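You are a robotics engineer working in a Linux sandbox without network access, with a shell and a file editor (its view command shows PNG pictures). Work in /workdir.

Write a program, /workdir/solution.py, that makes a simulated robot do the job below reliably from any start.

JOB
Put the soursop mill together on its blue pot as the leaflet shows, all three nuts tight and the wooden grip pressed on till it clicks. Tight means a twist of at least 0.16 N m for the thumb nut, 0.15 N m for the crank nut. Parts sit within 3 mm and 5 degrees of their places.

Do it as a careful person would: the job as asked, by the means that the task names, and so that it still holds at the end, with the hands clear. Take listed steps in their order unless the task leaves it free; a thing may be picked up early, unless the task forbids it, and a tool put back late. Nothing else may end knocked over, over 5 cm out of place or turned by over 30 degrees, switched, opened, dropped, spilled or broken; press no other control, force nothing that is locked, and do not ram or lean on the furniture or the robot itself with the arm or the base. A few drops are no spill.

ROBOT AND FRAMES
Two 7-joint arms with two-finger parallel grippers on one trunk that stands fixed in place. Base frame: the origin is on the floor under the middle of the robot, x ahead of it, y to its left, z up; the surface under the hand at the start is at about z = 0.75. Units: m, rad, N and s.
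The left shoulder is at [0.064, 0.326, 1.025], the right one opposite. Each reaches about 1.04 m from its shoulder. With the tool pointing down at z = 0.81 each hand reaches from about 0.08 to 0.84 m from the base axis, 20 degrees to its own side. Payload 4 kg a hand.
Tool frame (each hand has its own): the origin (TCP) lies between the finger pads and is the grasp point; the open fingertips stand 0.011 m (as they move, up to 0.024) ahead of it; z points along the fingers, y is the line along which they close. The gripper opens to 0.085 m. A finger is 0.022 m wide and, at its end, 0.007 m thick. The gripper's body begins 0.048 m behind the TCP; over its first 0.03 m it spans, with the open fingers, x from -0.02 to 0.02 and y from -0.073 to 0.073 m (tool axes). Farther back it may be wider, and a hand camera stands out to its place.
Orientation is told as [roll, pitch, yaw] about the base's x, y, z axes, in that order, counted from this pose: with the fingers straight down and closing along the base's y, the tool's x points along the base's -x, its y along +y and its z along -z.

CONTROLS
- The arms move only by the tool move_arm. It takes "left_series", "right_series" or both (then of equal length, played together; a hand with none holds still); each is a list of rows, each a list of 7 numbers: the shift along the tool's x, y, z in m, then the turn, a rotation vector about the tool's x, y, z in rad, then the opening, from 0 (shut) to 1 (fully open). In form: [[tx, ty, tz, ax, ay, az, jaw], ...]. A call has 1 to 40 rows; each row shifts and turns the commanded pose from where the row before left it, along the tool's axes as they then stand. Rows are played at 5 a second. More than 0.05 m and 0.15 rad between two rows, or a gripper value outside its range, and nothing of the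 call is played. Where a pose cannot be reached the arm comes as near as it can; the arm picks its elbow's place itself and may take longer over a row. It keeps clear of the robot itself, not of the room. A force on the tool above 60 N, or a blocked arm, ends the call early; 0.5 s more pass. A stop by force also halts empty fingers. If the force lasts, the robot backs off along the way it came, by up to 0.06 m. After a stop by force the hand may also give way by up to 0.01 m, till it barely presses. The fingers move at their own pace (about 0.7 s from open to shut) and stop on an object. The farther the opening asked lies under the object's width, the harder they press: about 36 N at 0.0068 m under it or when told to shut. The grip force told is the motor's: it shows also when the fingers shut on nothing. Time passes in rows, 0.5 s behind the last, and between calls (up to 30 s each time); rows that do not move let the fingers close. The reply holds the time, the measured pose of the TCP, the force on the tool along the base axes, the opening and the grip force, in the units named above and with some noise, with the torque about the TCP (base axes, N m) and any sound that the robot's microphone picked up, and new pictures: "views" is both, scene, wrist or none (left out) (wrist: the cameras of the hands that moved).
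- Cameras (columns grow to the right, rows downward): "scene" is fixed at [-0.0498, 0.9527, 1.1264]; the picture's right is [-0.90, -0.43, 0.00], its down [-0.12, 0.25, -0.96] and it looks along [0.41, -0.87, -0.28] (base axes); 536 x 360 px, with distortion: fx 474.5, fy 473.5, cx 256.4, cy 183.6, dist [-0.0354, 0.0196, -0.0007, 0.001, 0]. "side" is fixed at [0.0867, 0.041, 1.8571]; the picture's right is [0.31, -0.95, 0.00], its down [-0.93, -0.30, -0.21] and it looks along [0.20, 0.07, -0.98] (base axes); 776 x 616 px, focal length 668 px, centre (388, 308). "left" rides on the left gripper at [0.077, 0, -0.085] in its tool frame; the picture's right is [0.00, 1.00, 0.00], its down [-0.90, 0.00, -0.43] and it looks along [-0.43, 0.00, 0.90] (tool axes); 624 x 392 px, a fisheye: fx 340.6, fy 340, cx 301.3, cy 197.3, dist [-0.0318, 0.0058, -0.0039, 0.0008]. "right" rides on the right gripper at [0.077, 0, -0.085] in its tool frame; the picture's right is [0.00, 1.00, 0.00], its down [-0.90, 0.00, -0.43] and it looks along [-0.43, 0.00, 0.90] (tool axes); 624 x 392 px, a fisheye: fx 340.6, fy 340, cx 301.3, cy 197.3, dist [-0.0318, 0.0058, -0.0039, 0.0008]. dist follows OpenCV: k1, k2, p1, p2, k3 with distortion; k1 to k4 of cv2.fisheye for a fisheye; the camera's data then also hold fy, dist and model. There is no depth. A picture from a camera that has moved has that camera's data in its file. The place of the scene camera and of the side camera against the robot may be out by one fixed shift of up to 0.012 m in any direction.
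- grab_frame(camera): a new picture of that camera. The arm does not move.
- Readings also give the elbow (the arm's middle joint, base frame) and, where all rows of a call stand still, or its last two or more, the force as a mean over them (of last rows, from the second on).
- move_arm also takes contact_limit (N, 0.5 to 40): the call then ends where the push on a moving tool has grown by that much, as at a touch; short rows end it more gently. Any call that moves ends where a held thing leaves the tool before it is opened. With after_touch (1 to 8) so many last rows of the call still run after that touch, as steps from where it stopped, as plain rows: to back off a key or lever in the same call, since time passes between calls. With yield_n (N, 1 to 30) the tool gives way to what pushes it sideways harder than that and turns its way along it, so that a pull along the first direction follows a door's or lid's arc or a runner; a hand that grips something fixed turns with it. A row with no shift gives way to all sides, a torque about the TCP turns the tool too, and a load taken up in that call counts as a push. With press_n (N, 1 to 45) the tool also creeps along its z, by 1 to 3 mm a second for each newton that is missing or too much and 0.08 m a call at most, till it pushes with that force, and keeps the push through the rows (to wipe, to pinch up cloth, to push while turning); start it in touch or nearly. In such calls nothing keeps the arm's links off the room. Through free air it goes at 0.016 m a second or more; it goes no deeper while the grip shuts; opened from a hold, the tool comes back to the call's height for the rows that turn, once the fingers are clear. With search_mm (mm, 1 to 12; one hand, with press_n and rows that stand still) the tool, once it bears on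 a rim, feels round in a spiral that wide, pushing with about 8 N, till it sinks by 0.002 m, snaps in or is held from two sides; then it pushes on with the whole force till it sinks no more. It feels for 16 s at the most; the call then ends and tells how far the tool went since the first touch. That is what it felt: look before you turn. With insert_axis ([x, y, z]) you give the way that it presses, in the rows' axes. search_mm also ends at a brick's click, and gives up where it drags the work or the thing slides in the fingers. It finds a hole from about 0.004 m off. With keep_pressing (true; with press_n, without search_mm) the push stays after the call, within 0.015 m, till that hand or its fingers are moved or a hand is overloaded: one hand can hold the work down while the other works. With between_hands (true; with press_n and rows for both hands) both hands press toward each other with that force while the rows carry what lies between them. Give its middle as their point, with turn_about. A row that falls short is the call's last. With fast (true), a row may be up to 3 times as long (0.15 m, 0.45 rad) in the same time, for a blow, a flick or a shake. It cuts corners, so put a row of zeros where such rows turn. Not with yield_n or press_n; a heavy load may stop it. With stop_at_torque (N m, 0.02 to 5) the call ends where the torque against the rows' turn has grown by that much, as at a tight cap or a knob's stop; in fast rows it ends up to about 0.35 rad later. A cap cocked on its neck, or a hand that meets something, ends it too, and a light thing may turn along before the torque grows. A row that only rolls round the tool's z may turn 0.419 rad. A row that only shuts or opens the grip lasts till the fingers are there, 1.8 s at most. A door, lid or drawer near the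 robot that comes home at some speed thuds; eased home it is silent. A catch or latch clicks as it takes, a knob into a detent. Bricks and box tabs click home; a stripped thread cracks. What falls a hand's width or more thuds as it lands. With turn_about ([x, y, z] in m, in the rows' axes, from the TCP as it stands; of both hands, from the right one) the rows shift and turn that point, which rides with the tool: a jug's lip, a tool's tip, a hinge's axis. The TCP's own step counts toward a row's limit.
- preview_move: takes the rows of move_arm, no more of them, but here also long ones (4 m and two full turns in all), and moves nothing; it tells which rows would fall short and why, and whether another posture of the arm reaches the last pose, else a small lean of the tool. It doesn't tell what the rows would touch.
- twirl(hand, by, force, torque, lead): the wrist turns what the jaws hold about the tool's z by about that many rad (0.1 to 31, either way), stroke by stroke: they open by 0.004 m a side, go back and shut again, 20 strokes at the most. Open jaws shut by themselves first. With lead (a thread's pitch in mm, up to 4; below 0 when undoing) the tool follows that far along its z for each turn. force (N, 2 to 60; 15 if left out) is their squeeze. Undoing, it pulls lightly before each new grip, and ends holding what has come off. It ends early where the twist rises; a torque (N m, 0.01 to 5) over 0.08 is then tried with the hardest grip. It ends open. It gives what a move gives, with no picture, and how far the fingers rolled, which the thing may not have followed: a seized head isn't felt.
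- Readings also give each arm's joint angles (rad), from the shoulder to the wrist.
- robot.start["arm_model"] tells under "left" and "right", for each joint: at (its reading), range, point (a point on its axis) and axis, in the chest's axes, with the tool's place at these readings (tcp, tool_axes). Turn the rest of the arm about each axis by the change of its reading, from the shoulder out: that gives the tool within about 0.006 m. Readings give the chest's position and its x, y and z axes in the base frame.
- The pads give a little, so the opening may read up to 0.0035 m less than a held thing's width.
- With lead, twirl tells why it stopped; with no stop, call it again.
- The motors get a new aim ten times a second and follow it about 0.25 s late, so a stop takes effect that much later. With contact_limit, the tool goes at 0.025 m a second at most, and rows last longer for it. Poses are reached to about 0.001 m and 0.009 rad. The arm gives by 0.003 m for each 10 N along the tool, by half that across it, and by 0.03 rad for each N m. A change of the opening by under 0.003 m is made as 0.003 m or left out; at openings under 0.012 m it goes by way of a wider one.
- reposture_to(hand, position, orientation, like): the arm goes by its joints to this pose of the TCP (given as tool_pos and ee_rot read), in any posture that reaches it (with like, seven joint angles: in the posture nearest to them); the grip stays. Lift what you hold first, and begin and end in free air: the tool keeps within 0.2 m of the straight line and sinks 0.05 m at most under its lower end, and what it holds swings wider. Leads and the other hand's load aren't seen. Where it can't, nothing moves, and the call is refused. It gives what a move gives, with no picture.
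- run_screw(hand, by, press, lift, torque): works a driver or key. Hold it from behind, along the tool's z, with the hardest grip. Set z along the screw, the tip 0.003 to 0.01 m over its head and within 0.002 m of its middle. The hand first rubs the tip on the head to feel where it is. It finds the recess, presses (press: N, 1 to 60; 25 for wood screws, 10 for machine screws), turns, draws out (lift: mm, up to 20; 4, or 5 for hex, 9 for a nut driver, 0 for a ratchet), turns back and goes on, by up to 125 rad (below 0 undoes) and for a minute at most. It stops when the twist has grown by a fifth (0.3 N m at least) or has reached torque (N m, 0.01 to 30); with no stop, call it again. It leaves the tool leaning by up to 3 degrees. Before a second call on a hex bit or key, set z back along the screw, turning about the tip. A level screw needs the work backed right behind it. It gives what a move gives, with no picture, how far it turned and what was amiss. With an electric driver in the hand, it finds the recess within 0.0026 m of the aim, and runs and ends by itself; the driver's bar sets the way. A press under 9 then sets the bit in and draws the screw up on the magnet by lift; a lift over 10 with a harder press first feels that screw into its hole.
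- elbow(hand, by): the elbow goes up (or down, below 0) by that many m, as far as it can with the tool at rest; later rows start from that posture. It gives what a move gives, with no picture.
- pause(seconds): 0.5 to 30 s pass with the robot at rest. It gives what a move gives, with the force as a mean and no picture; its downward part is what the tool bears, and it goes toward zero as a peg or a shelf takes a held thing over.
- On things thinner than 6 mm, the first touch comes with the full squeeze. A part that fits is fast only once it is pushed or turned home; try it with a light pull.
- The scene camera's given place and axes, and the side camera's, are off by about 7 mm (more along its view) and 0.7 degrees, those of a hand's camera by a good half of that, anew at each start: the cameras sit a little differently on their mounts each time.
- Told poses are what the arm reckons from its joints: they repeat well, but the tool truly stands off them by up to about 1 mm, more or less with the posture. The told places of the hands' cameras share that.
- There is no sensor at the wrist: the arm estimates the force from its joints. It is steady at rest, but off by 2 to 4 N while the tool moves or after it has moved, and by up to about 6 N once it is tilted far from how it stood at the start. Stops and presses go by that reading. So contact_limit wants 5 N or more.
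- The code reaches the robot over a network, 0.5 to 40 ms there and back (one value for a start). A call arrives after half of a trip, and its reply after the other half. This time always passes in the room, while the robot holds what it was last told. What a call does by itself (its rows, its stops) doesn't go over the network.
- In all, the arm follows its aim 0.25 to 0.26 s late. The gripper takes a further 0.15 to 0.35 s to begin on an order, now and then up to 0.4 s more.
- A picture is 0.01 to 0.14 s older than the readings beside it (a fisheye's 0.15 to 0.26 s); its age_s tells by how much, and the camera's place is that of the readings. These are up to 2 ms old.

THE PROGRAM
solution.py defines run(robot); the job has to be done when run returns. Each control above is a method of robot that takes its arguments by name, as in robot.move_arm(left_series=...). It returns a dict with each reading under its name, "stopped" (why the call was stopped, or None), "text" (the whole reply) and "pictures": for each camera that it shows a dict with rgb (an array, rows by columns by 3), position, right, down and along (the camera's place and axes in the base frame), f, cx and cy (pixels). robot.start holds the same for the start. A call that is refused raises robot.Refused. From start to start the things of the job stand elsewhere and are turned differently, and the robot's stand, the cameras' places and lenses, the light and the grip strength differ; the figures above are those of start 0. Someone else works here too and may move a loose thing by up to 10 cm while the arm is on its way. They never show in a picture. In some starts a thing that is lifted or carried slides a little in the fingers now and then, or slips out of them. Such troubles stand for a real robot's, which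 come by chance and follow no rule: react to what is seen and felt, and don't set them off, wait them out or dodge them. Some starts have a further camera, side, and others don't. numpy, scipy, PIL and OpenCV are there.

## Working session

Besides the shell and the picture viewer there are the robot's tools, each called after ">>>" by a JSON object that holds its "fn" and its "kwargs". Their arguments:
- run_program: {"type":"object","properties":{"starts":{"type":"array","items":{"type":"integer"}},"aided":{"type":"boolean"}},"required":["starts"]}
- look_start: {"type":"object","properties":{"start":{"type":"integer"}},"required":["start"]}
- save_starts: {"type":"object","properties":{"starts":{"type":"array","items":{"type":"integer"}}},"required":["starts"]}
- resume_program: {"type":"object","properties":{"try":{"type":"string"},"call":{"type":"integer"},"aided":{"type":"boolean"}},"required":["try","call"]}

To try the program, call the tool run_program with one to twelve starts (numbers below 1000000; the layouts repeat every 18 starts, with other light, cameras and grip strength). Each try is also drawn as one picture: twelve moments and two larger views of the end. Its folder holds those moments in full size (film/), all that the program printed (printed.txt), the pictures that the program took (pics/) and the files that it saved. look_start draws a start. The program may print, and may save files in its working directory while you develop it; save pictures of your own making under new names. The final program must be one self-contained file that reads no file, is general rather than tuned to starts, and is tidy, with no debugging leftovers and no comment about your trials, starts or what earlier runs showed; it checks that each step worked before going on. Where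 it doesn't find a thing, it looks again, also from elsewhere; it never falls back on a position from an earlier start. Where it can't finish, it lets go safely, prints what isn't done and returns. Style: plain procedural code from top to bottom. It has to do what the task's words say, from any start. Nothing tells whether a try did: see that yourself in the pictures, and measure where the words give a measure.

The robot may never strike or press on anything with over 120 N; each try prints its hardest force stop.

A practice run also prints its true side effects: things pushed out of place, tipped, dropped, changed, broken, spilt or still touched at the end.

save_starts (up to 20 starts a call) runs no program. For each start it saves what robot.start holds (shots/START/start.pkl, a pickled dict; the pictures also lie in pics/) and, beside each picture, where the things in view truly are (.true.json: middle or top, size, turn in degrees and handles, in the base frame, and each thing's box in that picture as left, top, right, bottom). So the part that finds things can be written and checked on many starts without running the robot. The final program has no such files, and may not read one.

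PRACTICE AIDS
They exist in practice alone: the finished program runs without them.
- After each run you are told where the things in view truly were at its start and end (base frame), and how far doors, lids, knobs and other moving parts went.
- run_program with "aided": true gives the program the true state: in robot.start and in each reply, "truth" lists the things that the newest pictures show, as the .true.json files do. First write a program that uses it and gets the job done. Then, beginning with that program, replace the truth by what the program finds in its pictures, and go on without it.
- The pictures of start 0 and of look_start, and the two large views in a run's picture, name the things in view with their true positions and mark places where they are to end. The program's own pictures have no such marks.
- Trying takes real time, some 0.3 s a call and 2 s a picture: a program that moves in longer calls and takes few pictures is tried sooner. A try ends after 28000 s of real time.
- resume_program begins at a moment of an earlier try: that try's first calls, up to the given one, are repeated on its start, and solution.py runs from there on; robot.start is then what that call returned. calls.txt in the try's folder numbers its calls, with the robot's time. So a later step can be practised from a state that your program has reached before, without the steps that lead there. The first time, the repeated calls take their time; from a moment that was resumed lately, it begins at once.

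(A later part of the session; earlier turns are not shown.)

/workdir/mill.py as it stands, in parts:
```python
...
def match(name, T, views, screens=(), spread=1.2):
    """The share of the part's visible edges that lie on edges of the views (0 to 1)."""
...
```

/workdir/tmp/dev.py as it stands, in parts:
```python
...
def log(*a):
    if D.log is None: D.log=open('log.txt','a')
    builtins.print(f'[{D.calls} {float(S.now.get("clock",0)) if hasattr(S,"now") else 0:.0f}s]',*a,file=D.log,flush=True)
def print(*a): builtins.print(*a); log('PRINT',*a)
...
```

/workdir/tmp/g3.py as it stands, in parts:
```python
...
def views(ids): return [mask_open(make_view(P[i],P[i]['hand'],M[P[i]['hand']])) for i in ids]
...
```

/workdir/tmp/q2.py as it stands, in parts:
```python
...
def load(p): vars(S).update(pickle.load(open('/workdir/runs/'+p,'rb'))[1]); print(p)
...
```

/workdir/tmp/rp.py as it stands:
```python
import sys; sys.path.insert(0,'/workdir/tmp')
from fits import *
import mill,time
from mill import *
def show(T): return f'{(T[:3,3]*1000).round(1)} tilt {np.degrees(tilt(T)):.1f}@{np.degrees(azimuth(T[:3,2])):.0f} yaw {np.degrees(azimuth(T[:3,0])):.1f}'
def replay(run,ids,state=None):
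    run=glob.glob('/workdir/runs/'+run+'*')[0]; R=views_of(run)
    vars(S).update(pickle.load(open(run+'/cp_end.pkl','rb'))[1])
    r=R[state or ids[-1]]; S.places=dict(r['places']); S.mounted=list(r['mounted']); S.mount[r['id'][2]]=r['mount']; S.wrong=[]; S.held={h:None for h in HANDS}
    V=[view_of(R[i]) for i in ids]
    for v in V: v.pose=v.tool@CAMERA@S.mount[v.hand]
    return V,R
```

```bash
cd /workdir && ls -t tmp/*.py | head -30; ls runs | cut -d_ -f1 | uniq -c | tr '\n' ' '; for f in tmp/x9.py tmp/x10.py; do echo "--- $f"; cat $f | cut -c1-220; done; tail -60 runs/036*/log.txt | cut -c1-200
```

```text
tmp/q2.py
tmp/extra.py
tmp/dev.py
tmp/e1.py
tmp/q4.py
tmp/q3.py
tmp/x11.py
tmp/q1.py
tmp/x10.py
tmp/x9.py
tmp/p10.py
tmp/x8.py
tmp/p9.py
tmp/p8.py
tmp/x6.py
tmp/x7.py
tmp/x5.py
tmp/tn.py
tmp/x4.py
tmp/p4.py
tmp/sum.py
tmp/p7.py
tmp/sl.py
tmp/ty.py
tmp/lint.py
tmp/p5.py
tmp/tr.py
tmp/rp.py
tmp/ed.py
tmp/p6.py
      1 002       1 003       1 004       1 005       1 006       1 007       1 008       1 009       1 010       1 011       1 012       3 013       8 014       7 015       6 016       9 017       8 018      10 019       4 020       1 021       1 022       1 023       1 024       1 025       1 026       1 027       1 028       1 029       1 030       2 031       1 032       1 033      10 034       1 035       1 036       1 037      12 038      12 039 --- tmp/x9.py
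def truth():
    look('left'); t={x['name']:x for x in D.truth}
    g=lambda n:t.get(n,{'yaw':np.nan,'tilt':np.nan,'centre':[0,0,0]})
    r,a,n,hp=g('red paddle rotor'),g('crank arm'),g('crank nut'),g('mill hopper')
    x=r['yaw']-n['yaw']
    if D.x is not None: D.N+=wrap(x-D.x,360)
    D.x=x; D.crank=a['yaw']
    return f"N{D.N:+.0f} off {wrap(a['yaw']-r['yaw'],90):.0f} hop {hp['yaw']:.0f} rotor {r['yaw']:.0f}/t{r['tilt']} crank {a['yaw']:.0f}/t{a['tilt']}/z{a['centre'][2]*1000:.0f}"
def gauge():
    rest(); F=reading('right','wrist_force')-D.F0
    return F@heading(D.az+np.pi/2),F@heading(D.az),F[2]
def zero(): rest(1); D.F0=reading('right','wrist_force')
def step(deg):
    T=S.aim['left']; move('left',shifted(turned(T,-UP*np.radians(deg),T[:3,3]),-UP*0),0.04); D.yaw-=deg
def regrip(by):
    w=width_of('left'); set_opening('left',0.042); step(by); rest(); set_opening('left',0); rest()
def steps(tag,deg,count,every=1,until=None):
    for i in range(count):
        if not -130<D.yaw-deg<130: regrip(-np.sign(deg)*180)
        step(deg); g=gauge()
        if i%every==every-1 or until and until(g): log('STATE',tag,f'tool {D.yaw:.0f} Ft {g[0]:+.1f} Fr {g[1]:+.1f} Fz {g[2]:+.1f} |',truth())
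        if until and until(g): return
def run(robot):
    restore(Proxy(robot),'034_start60/cp_near.pkl')
    D.x=None; D.N=-509; log('STATE start',truth())
    for by in (7.5,):
        note(S.robot.twirl(hand='left',lead=1.0,by=by,torque=0.1)); lose_aim('left'); S.opening['left']=width_of('left')
        z=S.places['crank'][2,3]+0.012+0.005+reach_of_tips(0.0286)
        glide('left',down_at([*tool('left')[:2,3],z],azimuth(-tool('left')[:3,0]))); log('STATE twirled',truth(),tool('left')[:3,3])
    tip=apply(tool('right'),[[0,s*0.046,0.011] for s in (1,-1)])-S.places['rotor'][:3,3]
    tip=tip[np.argmin(np.linalg.norm(tip[:,:2],axis=1))]; D.az=azimuth(tip); log('STATE tip',tip*1000,np.degrees(D.az))
    D.yaw=np.degrees(wrap(azimuth(-tool('left')[:3,0])-np.pi)); log('STATE yaw',D.yaw,reading('left','joint angles'))
    step(D.yaw-100); rest(); zero()
    move('right',shifted(S.aim['right'],-UP*0.003),0.001); log('STATE pressed',gauge(),truth()); zero()
    set_opening('left',0); log('STATE shut',gauge(),truth())
    while D.N<-25: steps('near',10,1)
    steps('fwd',3,24,1,lambda g:abs(g[0])>7.5)
    steps('back',-4,8); steps('back',-4,16,2)
    steps('fwd2',8,6,3); steps('fwd2',4,24,2,lambda g:abs(g[0])>7.5)
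    set_opening('left',0.042); log('STATE open',gauge(),truth())
    move('right',shifted(S.aim['right'],UP*0.016),0.002); zero(); set_opening('left',0)
    steps('round',20,11,11); zero()
    steps('crank',6,60,2,lambda g:abs(g[0])>5.5)
    steps('crank+',3,4)
    steps('round back',-20,13,13); zero()
    steps('crank back',-4,26,2)
--- tmp/x10.py
def truth():
    look('left'); t={x['name']:x for x in D.truth}
    g=lambda n:t.get(n,{'yaw':np.nan,'tilt':np.nan,'centre':[0,0,0]})
    r,a,n,hp=g('red paddle rotor'),g('crank arm'),g('crank nut'),g('mill hopper')
    x=r['yaw']-n['yaw']
    if D.x is None: D.x=x+149
    return f"N{(x-D.x+120)%360-120:+.0f} off {wrap(a['yaw']-r['yaw'],90):.0f} hop {hp['yaw']:.0f} {np.array(hp['centre'][:2])*1000} rotor {r['yaw']:.0f}/t{r['tilt']} crank {a['yaw']:.0f}/t{a['tilt']}/z{a['centre'][2]*100
def tw(**k):
    r=note(S.robot.twirl(hand='left',lead=1.0,**k)); lose_aim('left'); S.opening['left']=width_of('left')
    z=S.places['crank'][2,3]+0.012+0.006+reach_of_tips(0.0286)
    glide('left',down_at([*tool('left')[:2,3],z],azimuth(-tool('left')[:3,0]))); log('STATE',k,f"rolled {np.degrees(r['fingers rolled']):.0f}",'STOP' if r['stopped'] else '',truth()); return r['stopped']
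def run(robot):
    D.limit=900
    restore(Proxy(robot),'034_start60/cp_near.pkl')
    D.x=None; log('STATE start',truth())
    F0=reading('right','wrist_force')[2]
    for i in range(7):
        move('right',shifted(S.aim['right'],-UP*0.0015),0.001); rest(); log('STATE press',i,truth())
        if reading('right','wrist_force')[2]-F0>22: break
    tw(by=7.5,torque=0.1)
    tw(by=3,torque=0.1)
    for i in range(3):
        if tw(by=2.0,torque=0.28,force=40): break
    tw(by=1.0,torque=0.28,force=40)
    tw(by=1.0,torque=0.35,force=40)
[718 1622s] STATE start N+211 off 0 hop 68 [528. 104.] rotor 72/t1 crank 72/t6/z903 R [459.4 149.5 818.5] F [ 1.  -2.5  0.4] w85.1
[721 1625s] STATE press 0 N+212 off -1 hop 68 [528. 104.] rotor 72/t2 crank 71/t6/z903 R [459.6 149.6 818.1] F [ 0.9 -2.7  2.3] w85.1
[724 1627s] STATE press 1 N+211 off 0 hop 68 [528. 104.] rotor 71/t2 crank 71/t6/z903 R [459.9 149.7 817.6] F [ 1.5 -2.3  3.9] w85.1
[727 1629s] STATE press 2 N+211 off 0 hop 68 [528. 104.] rotor 71/t2 crank 71/t6/z903 R [460.1 149.7 817.4] F [ 1.4 -2.6  5.1] w85.1
[730 1631s] STATE press 3 N+211 off 0 hop 68 [528. 104.] rotor 71/t2 crank 71/t6/z903 R [460.3 150.1 817.1] F [ 1.2 -2.4  6.3] w85.1
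[733 1633s] STATE press 4 N+212 off -1 hop 68 [528. 104.] rotor 71/t2 crank 70/t6/z903 R [460.6 150.5 816.8] F [ 1.5 -2.4  8.9] w85.8
[736 1635s] STATE press 5 N+211 off 0 hop 68 [528. 104.] rotor 70/t2 crank 70/t6/z903 R [460.8 150.6 816.6] F [ 1.5 -2.6  9.9] w85.8
[739 1637s] STATE press 6 N+211 off -1 hop 68 [528. 104.] rotor 70/t3 crank 69/t6/z903 R [461.1 151.  816.3] F [ 1.1 -2.8 12.5] w85.8
[740 1637s] twirl {'hand': 'left', 'lead': 1.0, 'by': 7.5, 'torque': 0.1} |  | fingers rolled: 7.505 / strokes: 4
[743 1686s] STATE {'by': 7.5, 'torque': 0.1} rolled 430  N-78 off 0 hop 68 [527. 104.] rotor 69/t3 crank 69/t3/z905 R [461.3 151.6 816.1] F [ 1.8 -2.  11.9] w85.8
[744 1686s] twirl {'hand': 'left', 'lead': 1.0, 'by': 3, 'torque': 0.1} | the twist at the wrist rose to the torque asked for | fingers rolled: 1.274 / strokes: 3 / stopped: the twist at the wrist ros
[747 1703s] STATE {'by': 3, 'torque': 0.1} rolled 73 STOP N+9 off 0 hop 68 [527. 104.] rotor 71/t3 crank 71/t3/z905 R [461.1 151.2 816. ] F [ 1.6 -2.5 12.4] w85.8
[748 1703s] twirl {'hand': 'left', 'lead': 1.0, 'by': 2.0, 'torque': 0.28, 'force': 40} | the twist at the wrist rose to the torque asked for | fingers rolled: 0.192 / strokes: 2 / stopped: the twist 
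[751 1724s] STATE {'by': 2.0, 'torque': 0.28, 'force': 40} rolled 11 STOP N+23 off -1 hop 67 [527. 103.] rotor 68/t3 crank 67/t3/z905 R [460.7 152.3 816.2] F [ 1.6  0.3 11.7] w85.8
[752 1724s] twirl {'hand': 'left', 'lead': 1.0, 'by': 1.0, 'torque': 0.28, 'force': 40} | the twist at the wrist rose to the torque asked for | fingers rolled: 0.14 / strokes: 2 / stopped: the twist a
[755 1746s] STATE {'by': 1.0, 'torque': 0.28, 'force': 40} rolled 8 STOP N+26 off -1 hop 67 [527. 103.] rotor 68/t3 crank 67/t3/z905 R [460.4 152.4 816.1] F [ 2.  -0.4  9.7] w85.8
[756 1746s] twirl {'hand': 'left', 'lead': 1.0, 'by': 1.0, 'torque': 0.35, 'force': 40} | the twist at the wrist rose to the torque asked for | fingers rolled: 0.122 / strokes: 2 / stopped: the twist 
[759 1761s] STATE {'by': 1.0, 'torque': 0.35, 'force': 40} rolled 7 STOP N+34 off -1 hop 66 [526. 101.] rotor 64/t3 crank 63/t3/z905 R [460.1 152.5 816. ] F [ 1.8  0.6 10.3] w85.8
```

```bash
cd /workdir && sed -n 306,325p runs/039_start83/log.txt | cut -c1-260; cat tmp/fits.py; cat src/d_vision.py src/e_fit.py
```

```text
[1068 2529s] PRESSED True
[1068 2529s] CHECKPOINT 1068_grip real 4214 cpu 222 rss 274
[1078 2545s]   fit hopper [1072, 1075, 1078] [469.2  60.9 800.3] tilt 3.4@-155 yaw 22.8 d [ 0.2  0.8 -0.1] m [0.3  0.28 0.26] TRUE-ME [-0.1 -1.8 -0.5] tilt 0 yaw -157.0
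[1078 2545s]   fit bar [1072, 1075, 1078] [469.2  60.7 865.2] tilt 5.9@-129 yaw 23.4 d [ 0.1 -0.2 -0. ] m [0.22 0.13 0.3 ] TRUE-ME [-0.2 -1.6  0.8] tilt 0 yaw 23.0
[1078 2545s]   fit crank [1072, 1075, 1078] [470.7  62.1 888.3] tilt 6.5@10 yaw 29.6 d [-0.5  0.3 -1.5] m [0.26 0.32 0.36] TRUE-ME [-1.5 -1.   2.2] tilt 3 yaw 30.0
[1078 2545s] STATE grip hopper [469, 59, 841] y-157 t0 sieve [468, 58, 814] y-140 t0 rotor [469, 60, 861] y33 t3 crank [494, 75, 904] y30 t3 crank nut [471, 61, 911] y84 t3
[1078 2545s] onseat grip score 0.46 off [0.  0.  1.9] tilt 2.4 yaw 29.7 seat [518.6  89.2 897.6] tilt 0.0@0 yaw 29.6 TRUE-ME [-0.3 -0.8  0.6] tilt 3 yaw -172.0
[1078 2545s] CHECKPOINT 1078_line_up real 4229 cpu 226 rss 274
[1090 2567s]   fit hopper [1084, 1087, 1090] [468.8  66.5 800.3] tilt 5.9@-129 yaw 23.7 d [-0.3  5.6 -0. ] m [0.13 0.2  0.11] TRUE-ME [ 0.3 -7.3 -0.3] tilt 0 yaw -157.0
[1090 2567s] FIND MILL
[1108 2590s]   fit hopper [1102, 1105, 1108] [466.6  53.2 800.3] tilt 10.1@-120 yaw 23.2 d [-1.4  3.9  0. ] m [0.07 0.11 0.15] TRUE-ME [2.6 6.2 0.1] tilt 0 yaw -157.0
[1108 2590s] FIND MILL
[1126 2614s]   fit hopper [1120, 1123, 1126] [467.7  37.9 800.3] tilt 17.3@-137 yaw 8.8 d [-5.3  0.3  0. ] m [0.06 0.05 0.08] TRUE-ME [ 2.2 21.9  1.3] tilt 0 yaw -157.0
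[1126 2614s] FIND MILL
[1135 2626s] PRINT Trouble: the mill was not found.
[1137 2629s] CHECKPOINT 1137_line_up real 4303 cpu 231 rss 274
[1146 2642s]   fit hopper [1140, 1143, 1146] [472.5  38.6 800.3] tilt 17.3@-137 yaw 9.1 d [-0.5  1.   0. ] m [0.07 0.08 0.08] TRUE-ME [-2.6 21.3  1.3] tilt 0 yaw -157.0
[1146 2642s] FIND MILL
[1155 2654s] PRINT Trouble: the mill was not found.
[1157 2657s] CHECKPOINT 1157_line_up real 4334 cpu 234 rss 274
# contact sheet of fits: run dir, cols, selectors (call numbers or name)
import sys,pickle; sys.path.insert(0,'/workdir'); sys.path.insert(0,'/workdir/tmp')
from geo import *
def stream(f):
    out=[]
    with open(f,'rb') as h:
        while True:
            try: out.append(pickle.load(h))
            except EOFError: return out
_V={}
def views_of(run):
    if run not in _V: _V[run]={r['id'][1]:r for r in stream(run+'/views.pkl')}
    return _V[run]
def view_of(r,P=None):
    rgb=r['rgb'].astype(np.float32)
    v=SimpleNamespace(hand=r['id'][2],id=r['id'],tool=r['reading'],pose=r['reading']@CAMERA@r['mount'],rgb=rgb,smooth=cv2.GaussianBlur(rgb,(0,0),0.6),focal=r['focal'],centre=r['centre'],dist=r['dist'],usable=np.ones(rgb.shape[:2],np.uint8),edges=edge_directions(cv2.GaussianBlur(rgb,(0,0),0.6)),rec=r)
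    mask_fingers(v,r['width'])
    if P is not None: v.pose=P
    return v
if __name__=='__main__':
    run=glob.glob('/workdir/runs/'+sys.argv[1]+'*')[0]; cols=int(sys.argv[2]); sel=sys.argv[3:]; ims=[]; size=1500//cols
    for c,name,T,vs in stream(run+'/fits.pkl'):
        if sel and not any(s==str(c) or s==name or ('-' in s and int(s.split('-')[0])<=c<=int(s.split('-')[1])) for s in sel): continue
        for id,P in vs:
            v=view_of(views_of(id[0] if os.path.exists(id[0]) else run)[id[1]],P); v.rgb=v.rgb*(0.75+0.25*v.usable[...,None])
            im=overlay(v,[(PARTS[name],T)],size=size); cv2.putText(im,f'{c} {name} v{id[1]}',(3,14),0,0.45,(0,255,255),1); ims.append(im)
    sheet(ims,cols)
# ---------------------------------------------------------------- pictures

def edge_directions(image):
    """For each pixel, the doubled direction of its edge, as a vector that is short where there is none."""
    gx, gy = (cv2.Sobel(image, cv2.CV_32F, *order, scale=1 / 8) for order in ((1, 0), (0, 1)))
    xx, yy, xy, light = (values @ np.ones(3, np.float32) for values in (gx * gx, gy * gy, gx * gy, image))
    return np.dstack([xx - yy, 2 * xy]) / (xx + yy + (light / 60 + 2) ** 2)[..., None]


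def make_view(picture, at, mount):
    """A picture taken with the tool at a pose, by a camera that sits off its drawn place by mount."""
    smooth = cv2.GaussianBlur(picture["rgb"].astype(np.float32), (0, 0), 0.6)
    return SimpleNamespace(tool=at, pose=at @ CAMERA @ mount, rgb=picture["rgb"], smooth=smooth, edges=edge_directions(smooth),
                           focal=np.array([picture["f"], picture.get("fy", picture["f"])]),
                           centre=np.array([picture["cx"], picture["cy"]]), dist=np.array(picture["dist"])[:4],
                           usable=np.ones(smooth.shape[:2], np.uint8))


def project(view, points):
    p = (points - view.pose[:3, 3]) @ view.pose[:3, :3]
    r = np.hypot(p[..., 0], p[..., 1]) + 1e-12
    angle = np.minimum(np.arctan2(r, p[..., 2]), 1.4)
    bent = angle * np.polyval([*view.dist[::-1], 1.0], angle ** 2)
    return p[..., :2] * (bent / r)[..., None] * view.focal + view.centre


def sample(image, pixels, mode=cv2.INTER_LINEAR):
    """The image's values at an array of pixels; zero outside it."""
    flat = pixels.reshape(-1, 2).astype(np.float32)
    rows = np.resize(flat, (-(-len(flat) // 1024), 1024, 2))
    values = cv2.remap(image, rows, None, mode).reshape(-1, *image.shape[2:])
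    return values[:len(flat)].reshape(*pixels.shape[:-1], *image.shape[2:])


def in_sight(view, pixels):
    return sample(view.usable, pixels, cv2.INTER_NEAREST) > 0


def pixels_and_normals(view, points, tangents):
    pixels = project(view, points)
    along = unit(project(view, points + tangents * 1e-4) - pixels)
    return pixels, np.stack([along[..., 1], -along[..., 0]], -1)


def nearest_edges(view, pixels, normals, spread):
    """How far along each normal the likeliest edge lies, and how sure that is (0 to 1)."""
    steps = np.arange(-np.ceil(2.5 * spread + 1), np.ceil(2.5 * spread + 1) + 0.1, 0.5)
    line = pixels[:, None] + steps[:, None] * normals[:, None]
    side = 1.2 * normals[:, None, ::-1] * [1, -1]
    colour = (sample(view.smooth, line - side) + sample(view.smooth, line) + sample(view.smooth, line + side)) / 3
    slope = np.linalg.norm(colour[:, 2:] - colour[:, :-2], axis=2)
    before, here, after = slope[:, :-2], slope[:, 1:-1], slope[:, 2:]
    offset = steps[2:-2] + 0.25 * (after - before) / np.maximum(2 * here - before - after, 1e-3)
    contrast = here / (colour[:, 2:-2].mean(2) + 40)
    strength = contrast ** 2 / (contrast ** 2 + 0.08 ** 2) * (1 + np.minimum(contrast, 0.5)) / 1.5
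    peak = (here > before) & (here >= after) & in_sight(view, line[:, 2:-2])
    likely = np.where(peak, strength * np.exp(-0.5 * np.minimum((offset / spread) ** 2, 50)), 0)
    best = likely.argmax(1)[:, None]
    return (np.take_along_axis(np.where(peak, offset, 0), best, 1)[:, 0], np.take_along_axis(likely, best, 1)[:, 0])


def edge_equations(view, points, tangents, weights, spread, about):
    """Offsets to the edges, their weights, and how a shift and a turn of the points would change them."""
    pixels, normals = pixels_and_normals(view, points, tangents)
    offset, sure = nearest_edges(view, pixels, normals, spread)
    by_shift = np.stack([((project(view, points + d) - pixels) * normals).sum(1) for d in np.eye(3) * 1e-5], 1) / 1e-5
    return offset, sure * weights * in_sight(view, pixels), np.c_[by_shift, np.cross(points - about, by_shift)]


def match(name, T, views, screens=(), spread=1.2):
    """The share of the part's visible edges that lie on edges of the views (0 to 1)."""
    part, found, sought = PARTS[name], 0.0, 0.15 * len(views)
    for view in views:
        index, weights = contour(part, T, view, 160, screens)
        if len(index):
            pixels, normals = pixels_and_normals(view, apply(T, part.points[index]), part.tangents[index] @ T[:3, :3].T)
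            weights = weights * in_sight(view, pixels)
            found += (nearest_edges(view, pixels, normals, spread)[1] * weights).sum()
            sought += 0.85 * weights.sum()
    return found / sought


def fit(name, start, views, slack, spreads=(4, 3, 2, 1.5, 1, 1), screens=(), prior=None, about=None):
    """The pose near start that lays the part's edges on those of the views.

    slack tells how far it may well shift along, and turn about, each axis (from prior, if that is given).
    """
    part, T = PARTS[name], start
    prior = start if prior is None else prior
    about = part.middle if about is None else np.asarray(about)
    stiffness = 1 / np.array(slack, float) ** 2
    for spread in spreads:
        centre = apply(T, about)
        H, b = np.diag(stiffness), -stiffness * np.r_[centre - apply(prior, about), turn_of(T @ inv(prior))]
        for view in views:
            index, weights = contour(part, T, view, 200, screens)
            if len(index):
                offset, weights, J = edge_equations(view, apply(T, part.points[index]), part.tangents[index] @ T[:3, :3].T,
                                                    weights * 90 / (spread + 0.5), spread, centre)
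                H, b = H + J.T @ (J * weights[:, None]), b + J.T @ (weights * offset)
        step = np.linalg.solve(H, b)
        T = shifted(turned(T, step[3:], centre), step[:3])
    return T


def best_spin(name, T, views, hiding, most=24):
    """T, turned about its own z axis by up to so many degrees, as suits the views best."""
    return max((spun(T, angle) for angle in np.radians(np.arange(-most, most + 1, 2))),
               key=lambda T: match(name, T, views, hiding, 2.5))


def fit_mount(hand, T, views):
    """Fit the camera's place on the hand, and the pot's pose, to views of the pot's rim from several sides."""
    rim, mount = PARTS["rim"], S.mount[hand]
    stiffness = 1 / np.array([0.05, 0.05, 0.001] + [0.006] * 3 + [0.01] * 3) ** 2
    for spread in (10, 8, 8, 6, 5, 4, 3, 2, 2, 1.5, 1, 1):
        H, b = np.diag(stiffness), -stiffness * np.r_[0, 0, T[2, 3] - TABLE, mount[:3, 3], turn_of(mount)]
        for view in views:
            view.pose = view.tool @ CAMERA @ mount
            index, weights = contour(rim, T, view, 400)
            offset, weights, J = edge_equations(view, apply(T, rim.points[index]), rim.tangents[index] @ T[:3, :3].T,
                                                weights * 200 / (spread + 0.5), spread, view.pose[:3, 3])
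            J = np.c_[J[:, :3], -J[:, :3] @ view.pose[:3, :3], -J[:, 3:] @ view.pose[:3, :3]]
            H, b = H + J.T @ (J * weights[:, None]), b + J.T @ (weights * offset)
        step = np.linalg.solve(H, b)
        T, mount = shifted(T, step[:3]), mount @ pose(step[3:6], step[6:])
    for view in views:
        view.pose = view.tool @ CAMERA @ mount
    return T, mount
```

```bash
cd /workdir && python3 - <<'E'
import pickle,glob,numpy as np
for d in sorted(glob.glob('runs/03[89]_*')):
    c,st=pickle.load(open(d+'/cp_end.pkl','rb'))
    R=st['places']['hopper'][:3,:3] if 'hopper' in st['places'] else np.eye(3)
    print(d,c,'%.1e'%np.abs(R@R.T-np.eye(3)).max(),end=' | ')
E
echo; cat tmp/sl.py | head -30; grep -h "slipped\|has slid" runs/01[6-9]*/log.txt runs/020*/log.txt runs/03[1489]*/log.txt | wc -l; cat > tmp/sl2.py <<'E'
import sys,glob,pickle,re,numpy as np
sys.path.insert(0,'/workdir/tmp')
def stream(f):
    with open(f,'rb') as h:
        while True:
            try: yield pickle.load(h)
            except EOFError: return
N={'pot':'enamel catch pot','hopper':'mill hopper','sieve':'sieve disc','rotor':'red paddle rotor','spring':'coil spring','bush':'brass bush','bar':'bridge bar','crank':'crank arm','crank nut':'crank nut','grip':'wooden crank grip','first thumb nut':'thumb nut','second thumb nut':'thumb nut'}
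for run in sorted(sum((glob.glob('/workdir/runs/'+a+'*') for a in sys.argv[1:]),[])):
    L=open(run+'/log.txt').read().split('\n')
    ev=[(int(m[1]),m[2]) for l in L for m in [re.match(r'\[(\d+) \d+s\] PRINT.*the (.*) slipped out',l)] if m]
    if not ev: continue
    V=[(r['id'][1],r['truth'],r['places'].get('pot')) for r in stream(run+'/views.pkl')]
    tr={int(l.split()[0]):l for l in open(run+'/trace.txt')}
    for c,name in ev:
        pos=np.array([float(x) for x in re.findall(r'-?\d+\.?\d*',tr[c][tr[c].index('['):tr[c].index(']')])])
        pot=[v[2] for v in V if v[0]<=c][-1][:3,3]*1000
        after=[t for v in V if v[0]>c for t in (v[1] or []) if t['name']==N[name]][:1]
        s=f"{np.array(after[0]['centre'])*1000} t{after[0]['tilt']} d{np.hypot(*(np.array(after[0]['centre'])*1000-pot)[:2]):.0f}" if after else '?'
        print(run.split('/')[-1],c,name,tr[c].split()[2],'hand',pos.round(),f'd{np.hypot(*(pos-pot)[:2]):.0f}','->',s, 'OK' if 'together' in L[-3]+L[-2]+L[-4] else '')
E
python3 tmp/sl2.py 016 017 018 019 020 034 038 039
```

```text
runs/038_start54 825 1.3e-06 | runs/038_start55 355 2.2e-16 | runs/038_start56 858 2.8e-05 | runs/038_start68 824 9.2e-06 | runs/038_start69 1288 5.0e-03 | runs/038_start70 1516 5.3e-04 | runs/038_start71 975 1.7e-05 | runs/038_start75 930 7.6e-05 | runs/038_start76 947 1.5e-05 | runs/038_start80 2054 2.3e-05 | runs/038_start81 859 1.1e-05 | runs/038_start84 834 2.4e-06 | runs/039_start73 1047 2.8e-05 | runs/039_start77 940 5.0e-05 | runs/039_start78 908 2.3e-09 | runs/039_start79 879 2.4e-05 | runs/039_start82 876 6.9e-06 | runs/039_start83 1219 9.5e-01 | runs/039_start85 897 1.0e-05 | runs/039_start86 911 3.6e-05 | runs/039_start87 973 1.0e-05 | runs/039_start88 893 2.4e-06 | runs/039_start89 1025 5.4e-04 | runs/039_start98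 883 2.9e-05 | 
from rp import *
NM={'hopper':'mill hopper','sieve':'sieve disc','rotor':'red paddle rotor','spring':'coil spring','bush':'brass bush','bar':'bridge bar','crank':'crank arm','crank nut':'crank nut','grip':'wooden crank grip','first thumb nut':'thumb nut','second thumb nut':'thumb nut'}
import collections; A=collections.defaultdict(list)
for run in sorted(glob.glob('/workdir/runs/'+sys.argv[1]+'*')):
    prev=None
    for r in stream(run+'/views.pkl'):
        h=r['held']
        if h and prev is not None and not prev['held']:
            def loc(r):
                c=[(apply(inv(r['reading']),t['centre']),t) for t in r['truth'] or [] if t['name']==NM[h.name]]
                return min(c,key=lambda x:np.linalg.norm(x[0])) if c else (np.full(3,np.nan),{'tilt':-1})
            a,b=loc(prev),loc(r); d=(b[0]-a[0])*1000
            ref=seen_in_hand(h.name,h.pose,view_of(prev))[0]; T,sc,px=seen_in_hand(h.name,ref,view_of(r))
            new=T@inv(ref)@h.pose; m=PARTS[h.name].middle; A[h.name].append((px,sc))
            if np.abs(d).max()>1.6 or px>3: print(run[-2:],r['id'][1],h.name,'true d',d.round(1),'est',((apply(new,m)-apply(h.pose,m))*1000).round(1),f'rot {np.degrees(turn_of(T@inv(ref)))[1]:.1f} px {px:.1f} sc {sc:.2f}')
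        prev=r
for n,v in A.items(): v=np.array(v); print(n,len(v),'px',np.sort(v[:,0])[-3:].round(1),'sc',np.sort(v[:,1])[:3].round(2))
28Traceback (most recent call last):
  File "/workdir/tmp/sl2.py", line 13, in <module>
    V=[(r['id'][1],r['truth'],r['places'].get('pot')) for r in stream(run+'/views.pkl')]
                                                               ~~~~~~^^^^^^^^^^^^^^^^^^
  File "/workdir/tmp/sl2.py", line 4, in stream
    with open(f,'rb') as h:
         ~~~~^^^^^^^^
FileNotFoundError: [Errno 2] No such file or directory: '/workdir/runs/016_start22/views.pkl'
```

```bash
cd /workdir && sed -i "s|    if not ev: continue|    if not ev or not glob.glob(run+'/views.pkl'): continue|" tmp/sl2.py && python3 tmp/sl2.py 016 017 018 019 020 034 038 039; df -h /workdir | tail -1
```

```text
/dev/vda        252G  9.4G   72G  12% /Traceback (most recent call last):
  File "/workdir/tmp/sl2.py", line 10, in <module>
    L=open(run+'/log.txt').read().split('\n')
      ~~~~^^^^^^^^^^^^^^^^
FileNotFoundError: [Errno 2] No such file or directory: '/workdir/runs/018_start37/log.txt'
```

```bash
cd /workdir && sed -i "s|    L=open(run+'/log.txt')|    if not glob.glob(run+'/log.txt'): continue\n    L=open(run+'/log.txt')|" tmp/sl2.py && python3 tmp/sl2.py 016 017 018 019 020 034 038 039; grep -H "slipped\|has slid\|has been moved\|no longer" runs/01[6-9]*/log.txt runs/020*/log.txt runs/03[489]*/log.txt | sed 's/runs.//; s/.log.txt//; s/PRINT Trouble://' | cut -c1-100
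```

```text
038_start69 145 hopper move_arm hand [540. 286. 977.] d304 -> [530. 371. 799.] t0 d390 OK
038_start69 479 spring move_arm hand [ 568. -382.  834.] d364 -> [ 595. -402.  766.] t90 d385 OK
038_start69 702 bush move_arm hand [ 440. -225.  793.] d244 -> [ 441. -226.  755.] t0 d244 OK
038_start70 1242 crank move_arm hand [ 559. -494.  782.] d514 -> [ 612. -527.  765.] t0 d547 OK
038_start75 407 bar reposture_to hand [ 443. -225.  891.] d316 -> [ 436. -234.  771.] t0 d327 OK
039_start78 521 bar reposture_to hand [527.  84. 955.] d18 -> [539.  76. 869.] t180 d28 
039_start86 396 bar move_arm hand [ 382. -293.  843.] d364 -> [ 383. -293.  771.] t0 d364 OK
039_start89 813 grip reposture_to hand [691. -27. 952.] d84 -> [712. -41. 763.] t84 d108 
016_start22:[542 1138s] PRINT second thumb nut: the second thumb nut slipped out of the fingers
016_start31:[123 230s] PRINT sieve: the sieve is no longer where it was
017_start36:[88 165s]  the grip slipped out of the fingers.
017_start40:[125 230s]  the grip slipped out of the fingers.
018_start36:[90 167s]  the grip slipped out of the fingers.
018_start36:[189 327s]  the grip slipped out of the fingers.
018_start36:[625 1042s]  the first thumb nut slipped out of the fingers.
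018_start42:[91 165s]  the grip slipped out of the fingers.
019_start50:[347 580s]  the bush slipped out of the fingers.
019_start50:[465 747s]  the bar slipped out of the fingers.
019_start52:[644 1450s]  the crank is no longer where it was.
019_start52:[673 1510s]  the crank is no longer where it was.
019_start53:[973 1790s]  the second thumb nut slipped out of the fingers.
020_start45:[205 346s]  the rotor slipped out of the fingers.
020_start46:[551 921s]  the crank slipped out of the fingers.
034_start58:[172 314s]  the hopper slipped out of the fingers.
034_start59:[179 315s]  the sieve is no longer where it was.
034_start59:[587 1129s]  the second thumb nut slipped out of the fingers.
034_start61:[610 956s]  the first thumb nut slipped out of the fingers.
034_start62:[242 406s]  the rotor slipped out of the fingers.
034_start62:[651 1045s]  the first thumb nut slipped out of the fingers.
034_start63:[132 236s]  the hopper slipped out of the fingers.
034_start63:[205 338s]  the hopper has slid in the fingers.
034_start63:[364 598s]  the rotor has slid in the fingers.
038_start69:[145 274s]  the hopper slipped out of the fingers.
038_start69:[479 803s]  the spring slipped out of the fingers.
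038_start69:[702 1146s]  the bush slipped out of the fingers.
038_start70:[1242 2434s]  the crank slipped out of the fingers.
038_start75:[407 671s]  the bar slipped out of the fingers.
039_start73:[663 1488s]  the crank is no longer where it was.
039_start77:[515 1037s]  the second thumb nut is no longer where it was.
039_start78:[521 874s]  the bar slipped out of the fingers.
039_start86:[396 669s]  the bar slipped out of the fingers.
039_start89:[813 1889s]  the grip slipped out of the fingers.
```

```bash
cd /workdir && cat tmp/q2.py; ls runs/039_start89/cp_*grip*; grep -n "recognise grip" runs/039_start89/log.txt | tail -2 | cut -c1-200; cat tmp/geo.py | head -60; cat src/b_shape.py
```

```text
import sys,glob,json,pickle,collections,time; sys.path.insert(0,'/workdir')
from mill import *
import mill
def show(T): return f'{(T[:3,3]*1000).round(0)} tilt {np.degrees(tilt(T)):.1f}@{np.degrees(azimuth(T[:3,2])):.0f} yaw {np.degrees(azimuth(T[:3,0])):.1f}'
def take(h,n,g,o): print('  take',h,n,round(np.degrees(np.pi-tilt(g.pose)))); S.held[h]=SimpleNamespace(name=n,pose=inv(g.pose),width=g.width); S.places.pop(n)
def set_down(h,places):
    l=S.held[h]; goal=best_goal(h,l.name,l.pose,l.width,places,0.05); S.places[l.name]=shifted(goal,-UP*0.003); S.held[h]=None; print('  down',show(goal))
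mill.take,mill.set_down,mill.locate=take,set_down,lambda h,n:0
def load(p): vars(S).update(pickle.load(open('/workdir/runs/'+p,'rb'))[1]); print(p)
def get(hand,n):
    t=time.time(); seat=seat_of(n)
    try: fetch(hand,n,ways_to_sit(n,seat),rise_for(n,seat)+0.002)
    except Trouble as e: print(e)
    print('  time',round(time.time()-t))
load('038_start55/cp_179_hopper.pkl'); rearrange('left','hopper'); get('left','hopper')
load('038_start70/cp_591_crank.pkl'); get('right','crank')
load('038_start70/cp_763_crank.pkl'); get('right','crank')
load('038_start80/cp_841_crank_nut.pkl'); get('right','crank nut')
for a in (0,2,4):
  load('038_start80/cp_841_crank_nut.pkl'); S.places['crank nut']=pose(S.places['crank nut'][:3,3]+UP*0.0195,UP*a)@pose(turn=(0,np.radians(170),0)); get('right','crank nut')
  load('034_start62/cp_583_first_thumb_nut.pkl'); n='first thumb nut'; S.places[n]=pose([0.36,0.476,0.774],UP*a)@pose(turn=(0,np.radians(179.9),0)); get('left',n)
runs/039_start89/cp_782_grip.pkl
runs/039_start89/cp_815_grip.pkl
runs/039_start89/cp_873_grip.pkl
runs/039_start89/cp_898_grip.pkl
runs/039_start89/cp_923_grip.pkl
runs/039_start89/cp_948_grip.pkl
runs/039_start89/cp_973_grip.pkl
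runs/039_start89/cp_998_grip.pkl
975:[996 2184s]   recognise grip [988, 991, 996] 0.46 [694.9 -53.7 761.5] tilt 85.0@37 yaw -142.9 TRUE-ME [ 0.4  0.1 -0.4] tilt 84 yaw 122.0
1002:[1021 2226s]   recognise grip [1013, 1016, 1021] 0.45 [694.9 -53.7 761.4] tilt 85.0@37 yaw -143.1 TRUE-ME [ 0.4  0.2 -0.2] tilt 84 yaw 122.0
# dev: joint fit of geometry parameters, pose and mount
import sys,pickle; sys.path.insert(0,'/workdir')
from mill import *
np.set_printoptions(precision=3,suppress=True,linewidth=200)
def overlay(view,items,half=None,size=500,centre=None):
    pts=[]
    for part,T in items:
        i,w=contour(part,T,view,600); pts.append(project(view,apply(T,part.points[i])))
    allp=np.vstack(pts); c=(allp.min(0)+allp.max(0))/2 if centre is None else centre
    half=half or np.ptp(allp,axis=0).max()*0.6+4
    s=size/(2*half); A=np.array([[-s,0,size/2+s*c[0]],[0,-s,size/2+s*c[1]]])
    im=cv2.warpAffine(np.clip(255*(view.rgb/255)**0.8,0,255).astype(np.uint8)[:,:,::-1].copy(),A,(size,size),flags=cv2.INTER_CUBIC)
    for k,p in enumerate(pts):
        for q in p@A[:,:2].T+A[:,2]: cv2.circle(im,(int(q[0]*16),int(q[1]*16)),12,[(0,255,0),(255,0,255),(255,255,0)][k%3],-1,cv2.LINE_AA,4)
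    return im
def sheet(ims,cols,out='/workdir/tmp/m.png'):
    ims=list(ims)
    while len(ims)%cols: ims.append(ims[0]*0)
    cv2.imwrite(out,np.vstack([np.hstack(ims[i:i+cols]) for i in range(0,len(ims),cols)]))
def tri_uv(part,i): pass
def geofit(make,g,T,views,free=(),mounts=None,prior=(.01,.01,.01,.2,.2,.2),spreads=(4,3,2,1.5,1,1,.8,.8),perview=0,fitmount=False,verbose=True):
    g=dict(g); T=T.copy(); free=list(free); nv=len(views); D=[np.eye(4) for v in views]; M=np.eye(4); T0=T.copy(); acc=np.zeros((nv,6))
    base=[v.pose.copy() for v in views]
    for sp in spreads:
        part=make(**g); dparts=[]
        for k in free:
            for e in (1e-3,-1e-3,1e-4):
                dp=make(**{**g,k:g[k]+e})
                if len(dp.points)==len(part.points): break
            dparts.append((dp.points-part.points)/e)
        n=12+len(free)+6*nv; H=np.zeros((n,n)); b=np.zeros(n); c=apply(T,part.middle); rs=[]
        for vi,v in enumerate(views):
            v.pose=base[vi]@M@D[vi]
            i,w=contour(part,T,v,500); P=apply(T,part.points[i])
            o,w,J=edge_equations(v,P,part.tangents[i]@T[:3,:3].T,w,sp,c)
            A=np.zeros((len(o),n)); A[:,:6]=J
            Rc=v.pose[:3,:3]; Jc=-np.c_[J[:,:3]@Rc,np.cross(P-v.pose[:3,3],J[:,:3])@Rc]
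            if fitmount: A[:,6:12]=Jc
            for k,dp in enumerate(dparts): A[:,12+k]=(J[:,:3]*(dp[i]@T[:3,:3].T)).sum(1)
            s=12+len(free)+6*vi
            if perview: A[:,s:s+6]=Jc
            w=w*400; H+=A.T@(A*w[:,None]); b+=A.T@(w*o); rs.append((np.sqrt((w*o*o).sum()/w.sum()),w.sum()/400))
        pv=np.array([1e-3]*3+[1.5e-3]*3)*max(perview,1e-3)
        pr=np.r_[1/np.array(prior)**2,[1e4]*3+[1e3]*3,[1.]*len(free),np.tile(1/pv**2,nv)]
        b[12+len(free):]-=(acc/pv**2).ravel()
        d=np.linalg.solve(H+np.diag(pr),b)
        T=shifted(turned(T,d[3:6],c),d[:3]); M=M@pose(d[6:9],d[9:12])
        for k,name in enumerate(free): g[name]+=d[12+k]
        acc+=d[12+len(free):].reshape(nv,6); D=[pose(a[:3],a[3:]) for a in acc]
    for vi,v in enumerate(views): v.pose=base[vi]@M@D[vi]
    if verbose:
        print('pos',T[:3,3]*1000,'tilt',np.degrees(tilt(T)).round(2),'yaw',np.degrees(azimuth(T[:3,0])).round(2),{k:round(float(g[k]),2) for k in free})
        print(' rms/score',np.array(rs).T.round(2).tolist())
        if fitmount: print(' mount',M[:3,3]*1000,np.degrees(turn_of(M)))
    return g,T,M,acc
import json,glob,os
def loadpic(f):
    p=json.load(open(f[:-4]+'.json')); p['rgb']=cv2.imread(f)[:,:,::-1].copy(); return p
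MOUNT_TOLD=pose([0.077,0,-0.085],Rotation.from_matrix(np.array([[0,1,0],[-0.9033,0,-0.429],[-0.429,0,0.9033]]).T).as_matrix())
def mask_open(v):
# ---------------------------------------------------------------- shapes, given in mm

def loft(rings, closed=True):
    """A skin over a stack of rings: its triangles, and points on its edges with the normals beside them."""
    v = np.array(rings, float) * MM
    if closed:
        v = np.concatenate([v, v[:, :1]], 1)
    a, b, c, d = v[:-1, :-1], v[:-1, 1:], v[1:, 1:], v[1:, :-1]
    normal = unit(np.cross(c - a, d - b))
    across = np.concatenate([-normal[:1], normal, -normal[-1:]], 0)
    along = np.concatenate([normal[:, -1:], normal, normal[:, :1]] if closed
                           else [-normal[:, :1], normal, -normal[:, -1:]], 1)
    last = -1 if closed else None
    start, end, n1, n2 = (np.vstack([x.reshape(-1, 3) for x in pair]) for pair in (
        (v[:, :-1], v[:-1, :last]), (v[:, 1:], v[1:, :last]),
        (across[:-1], along[:, :-1][:, :last]), (across[1:], along[:, 1:][:, :last])))
    length = np.linalg.norm(end - start, axis=1)
    count = np.ceil(length / (0.0012 + 0.012 * np.ptp(v[..., 0])) - 1e-3).astype(int)
    edge = np.repeat(np.arange(len(count)), count)
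    share = (np.arange(len(edge)) - np.repeat(np.cumsum(count) - count, count) + 0.5) / count[edge]
    triangles = np.concatenate([np.stack([a, b, c], 2), np.stack([a, c, d], 2)]).reshape(-1, 3, 3)
    return dict(triangles=triangles, points=start[edge] + (end - start)[edge] * share[:, None],
                tangents=unit(end - start)[edge], n1=n1[edge], n2=n2[edge], weights=length[edge] / count[edge])


def lathe(profile, x=0.0, y=0.0, sides=32, lobes=0):
    """A turned body. The profile (r, z) runs up the outside; a third number gives the depth of the lobes."""
    a = np.arange(sides) * 2 * np.pi / sides
    rings = []
    for r, z, *depth in profile:
        radius = r - sum(depth) * (1 - np.cos(lobes * a)) / 2
        rings.append(np.c_[x + radius * np.cos(a), y + radius * np.sin(a), np.full(sides, z)])
    return loft(rings)


def prism(outline, low, high):
    """A convex, anticlockwise outline drawn up from low to high."""
    outline = np.array(outline, float)
    middle = outline * 0 + outline.mean(0)
    return loft([np.c_[xy, np.full(len(xy), z)]
                 for xy, z in ((middle, low), (outline, low), (outline, high), (middle, high))])


def box(x0, x1, y0, y1, low, high):
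    return prism([(x0, y0), (x1, y0), (x1, y1), (x0, y1)], low, high)


def arc(x, y, r, start, end, count=8):
    return [(x + r * np.cos(a), y + r * np.sin(a)) for a in np.radians(np.linspace(start, end, count))]


def telling(skin):
    """A small feature that has to count for more than its length."""
    return {**skin, "weights": skin["weights"] * 2.5}


def shape(*skins):
    """A part made of skins."""
    part = SimpleNamespace(**{key: np.concatenate([s[key] for s in skins]) for key in skins[0]})
    t = part.triangles
    normals = np.cross(t[:, 1] - t[:, 0], t[:, 2] - t[:, 0])
    real = np.linalg.norm(normals, axis=1) > 1e-12
    part.triangles, part.normals = t[real], normals[real]
    part.sharp = (part.n1 * part.n2).sum(1) < 0.7
    part.middle = (part.points.min(0) + part.points.max(0)) / 2
    part.radius = np.linalg.norm(part.points - part.middle, axis=1).max()
    part.cloud = part.points[np.unique(np.round(part.points / (0.002 + part.radius / 60)), axis=0, return_index=True)[1]]
    return part


def hidden(part, eye, points):
    """Which points the part hides from the eye; all in the part's frame."""
    front = ((eye - part.triangles[:, 0]) * part.normals).sum(1) > 0
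    a, b, c = (part.triangles[front] - eye).astype(np.float32).transpose(1, 0, 2)
    rays = (points - eye).astype(np.float32)
    rays *= 1 - 0.0012 / np.linalg.norm(rays, axis=1, keepdims=True)
    n = part.normals[front].astype(np.float32)
    hit = rays @ n.T < (a * n).sum(1)
    for p, q in ((a, b), (b, c), (c, a)):
        hit &= rays @ np.cross(p, q).T <= 0
    return hit.any(1)


def contour(part, T, view, most=250, screens=()):
    """Indices and weights of the part's edge points that the view sees, past the screening (part, pose)s."""
    eye = apply(inv(T), view.pose[:3, 3])
    rays = unit(eye - part.points)
    f1, f2 = (rays * part.n1).sum(1) > 0, (rays * part.n2).sum(1) > 0
    weights = part.weights * np.linalg.norm(np.cross(rays, part.tangents), axis=1) * np.where(f1 != f2, 1.0, 0.6)
    index = np.flatnonzero((f1 != f2) | (part.sharp & f1))
    total = np.cumsum(weights[index])
    index, count = np.unique(index[np.searchsorted(total, (np.arange(most) + 0.5) * total[-1] / most)],
                             return_counts=True)
    seen = ~hidden(part, eye, part.points[index])
    for other, place in screens:
        back = inv(place)
        seen &= ~hidden(other, apply(back, view.pose[:3, 3]), apply(back @ T, part.points[index]))
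    return index[seen], count[seen] / most
```

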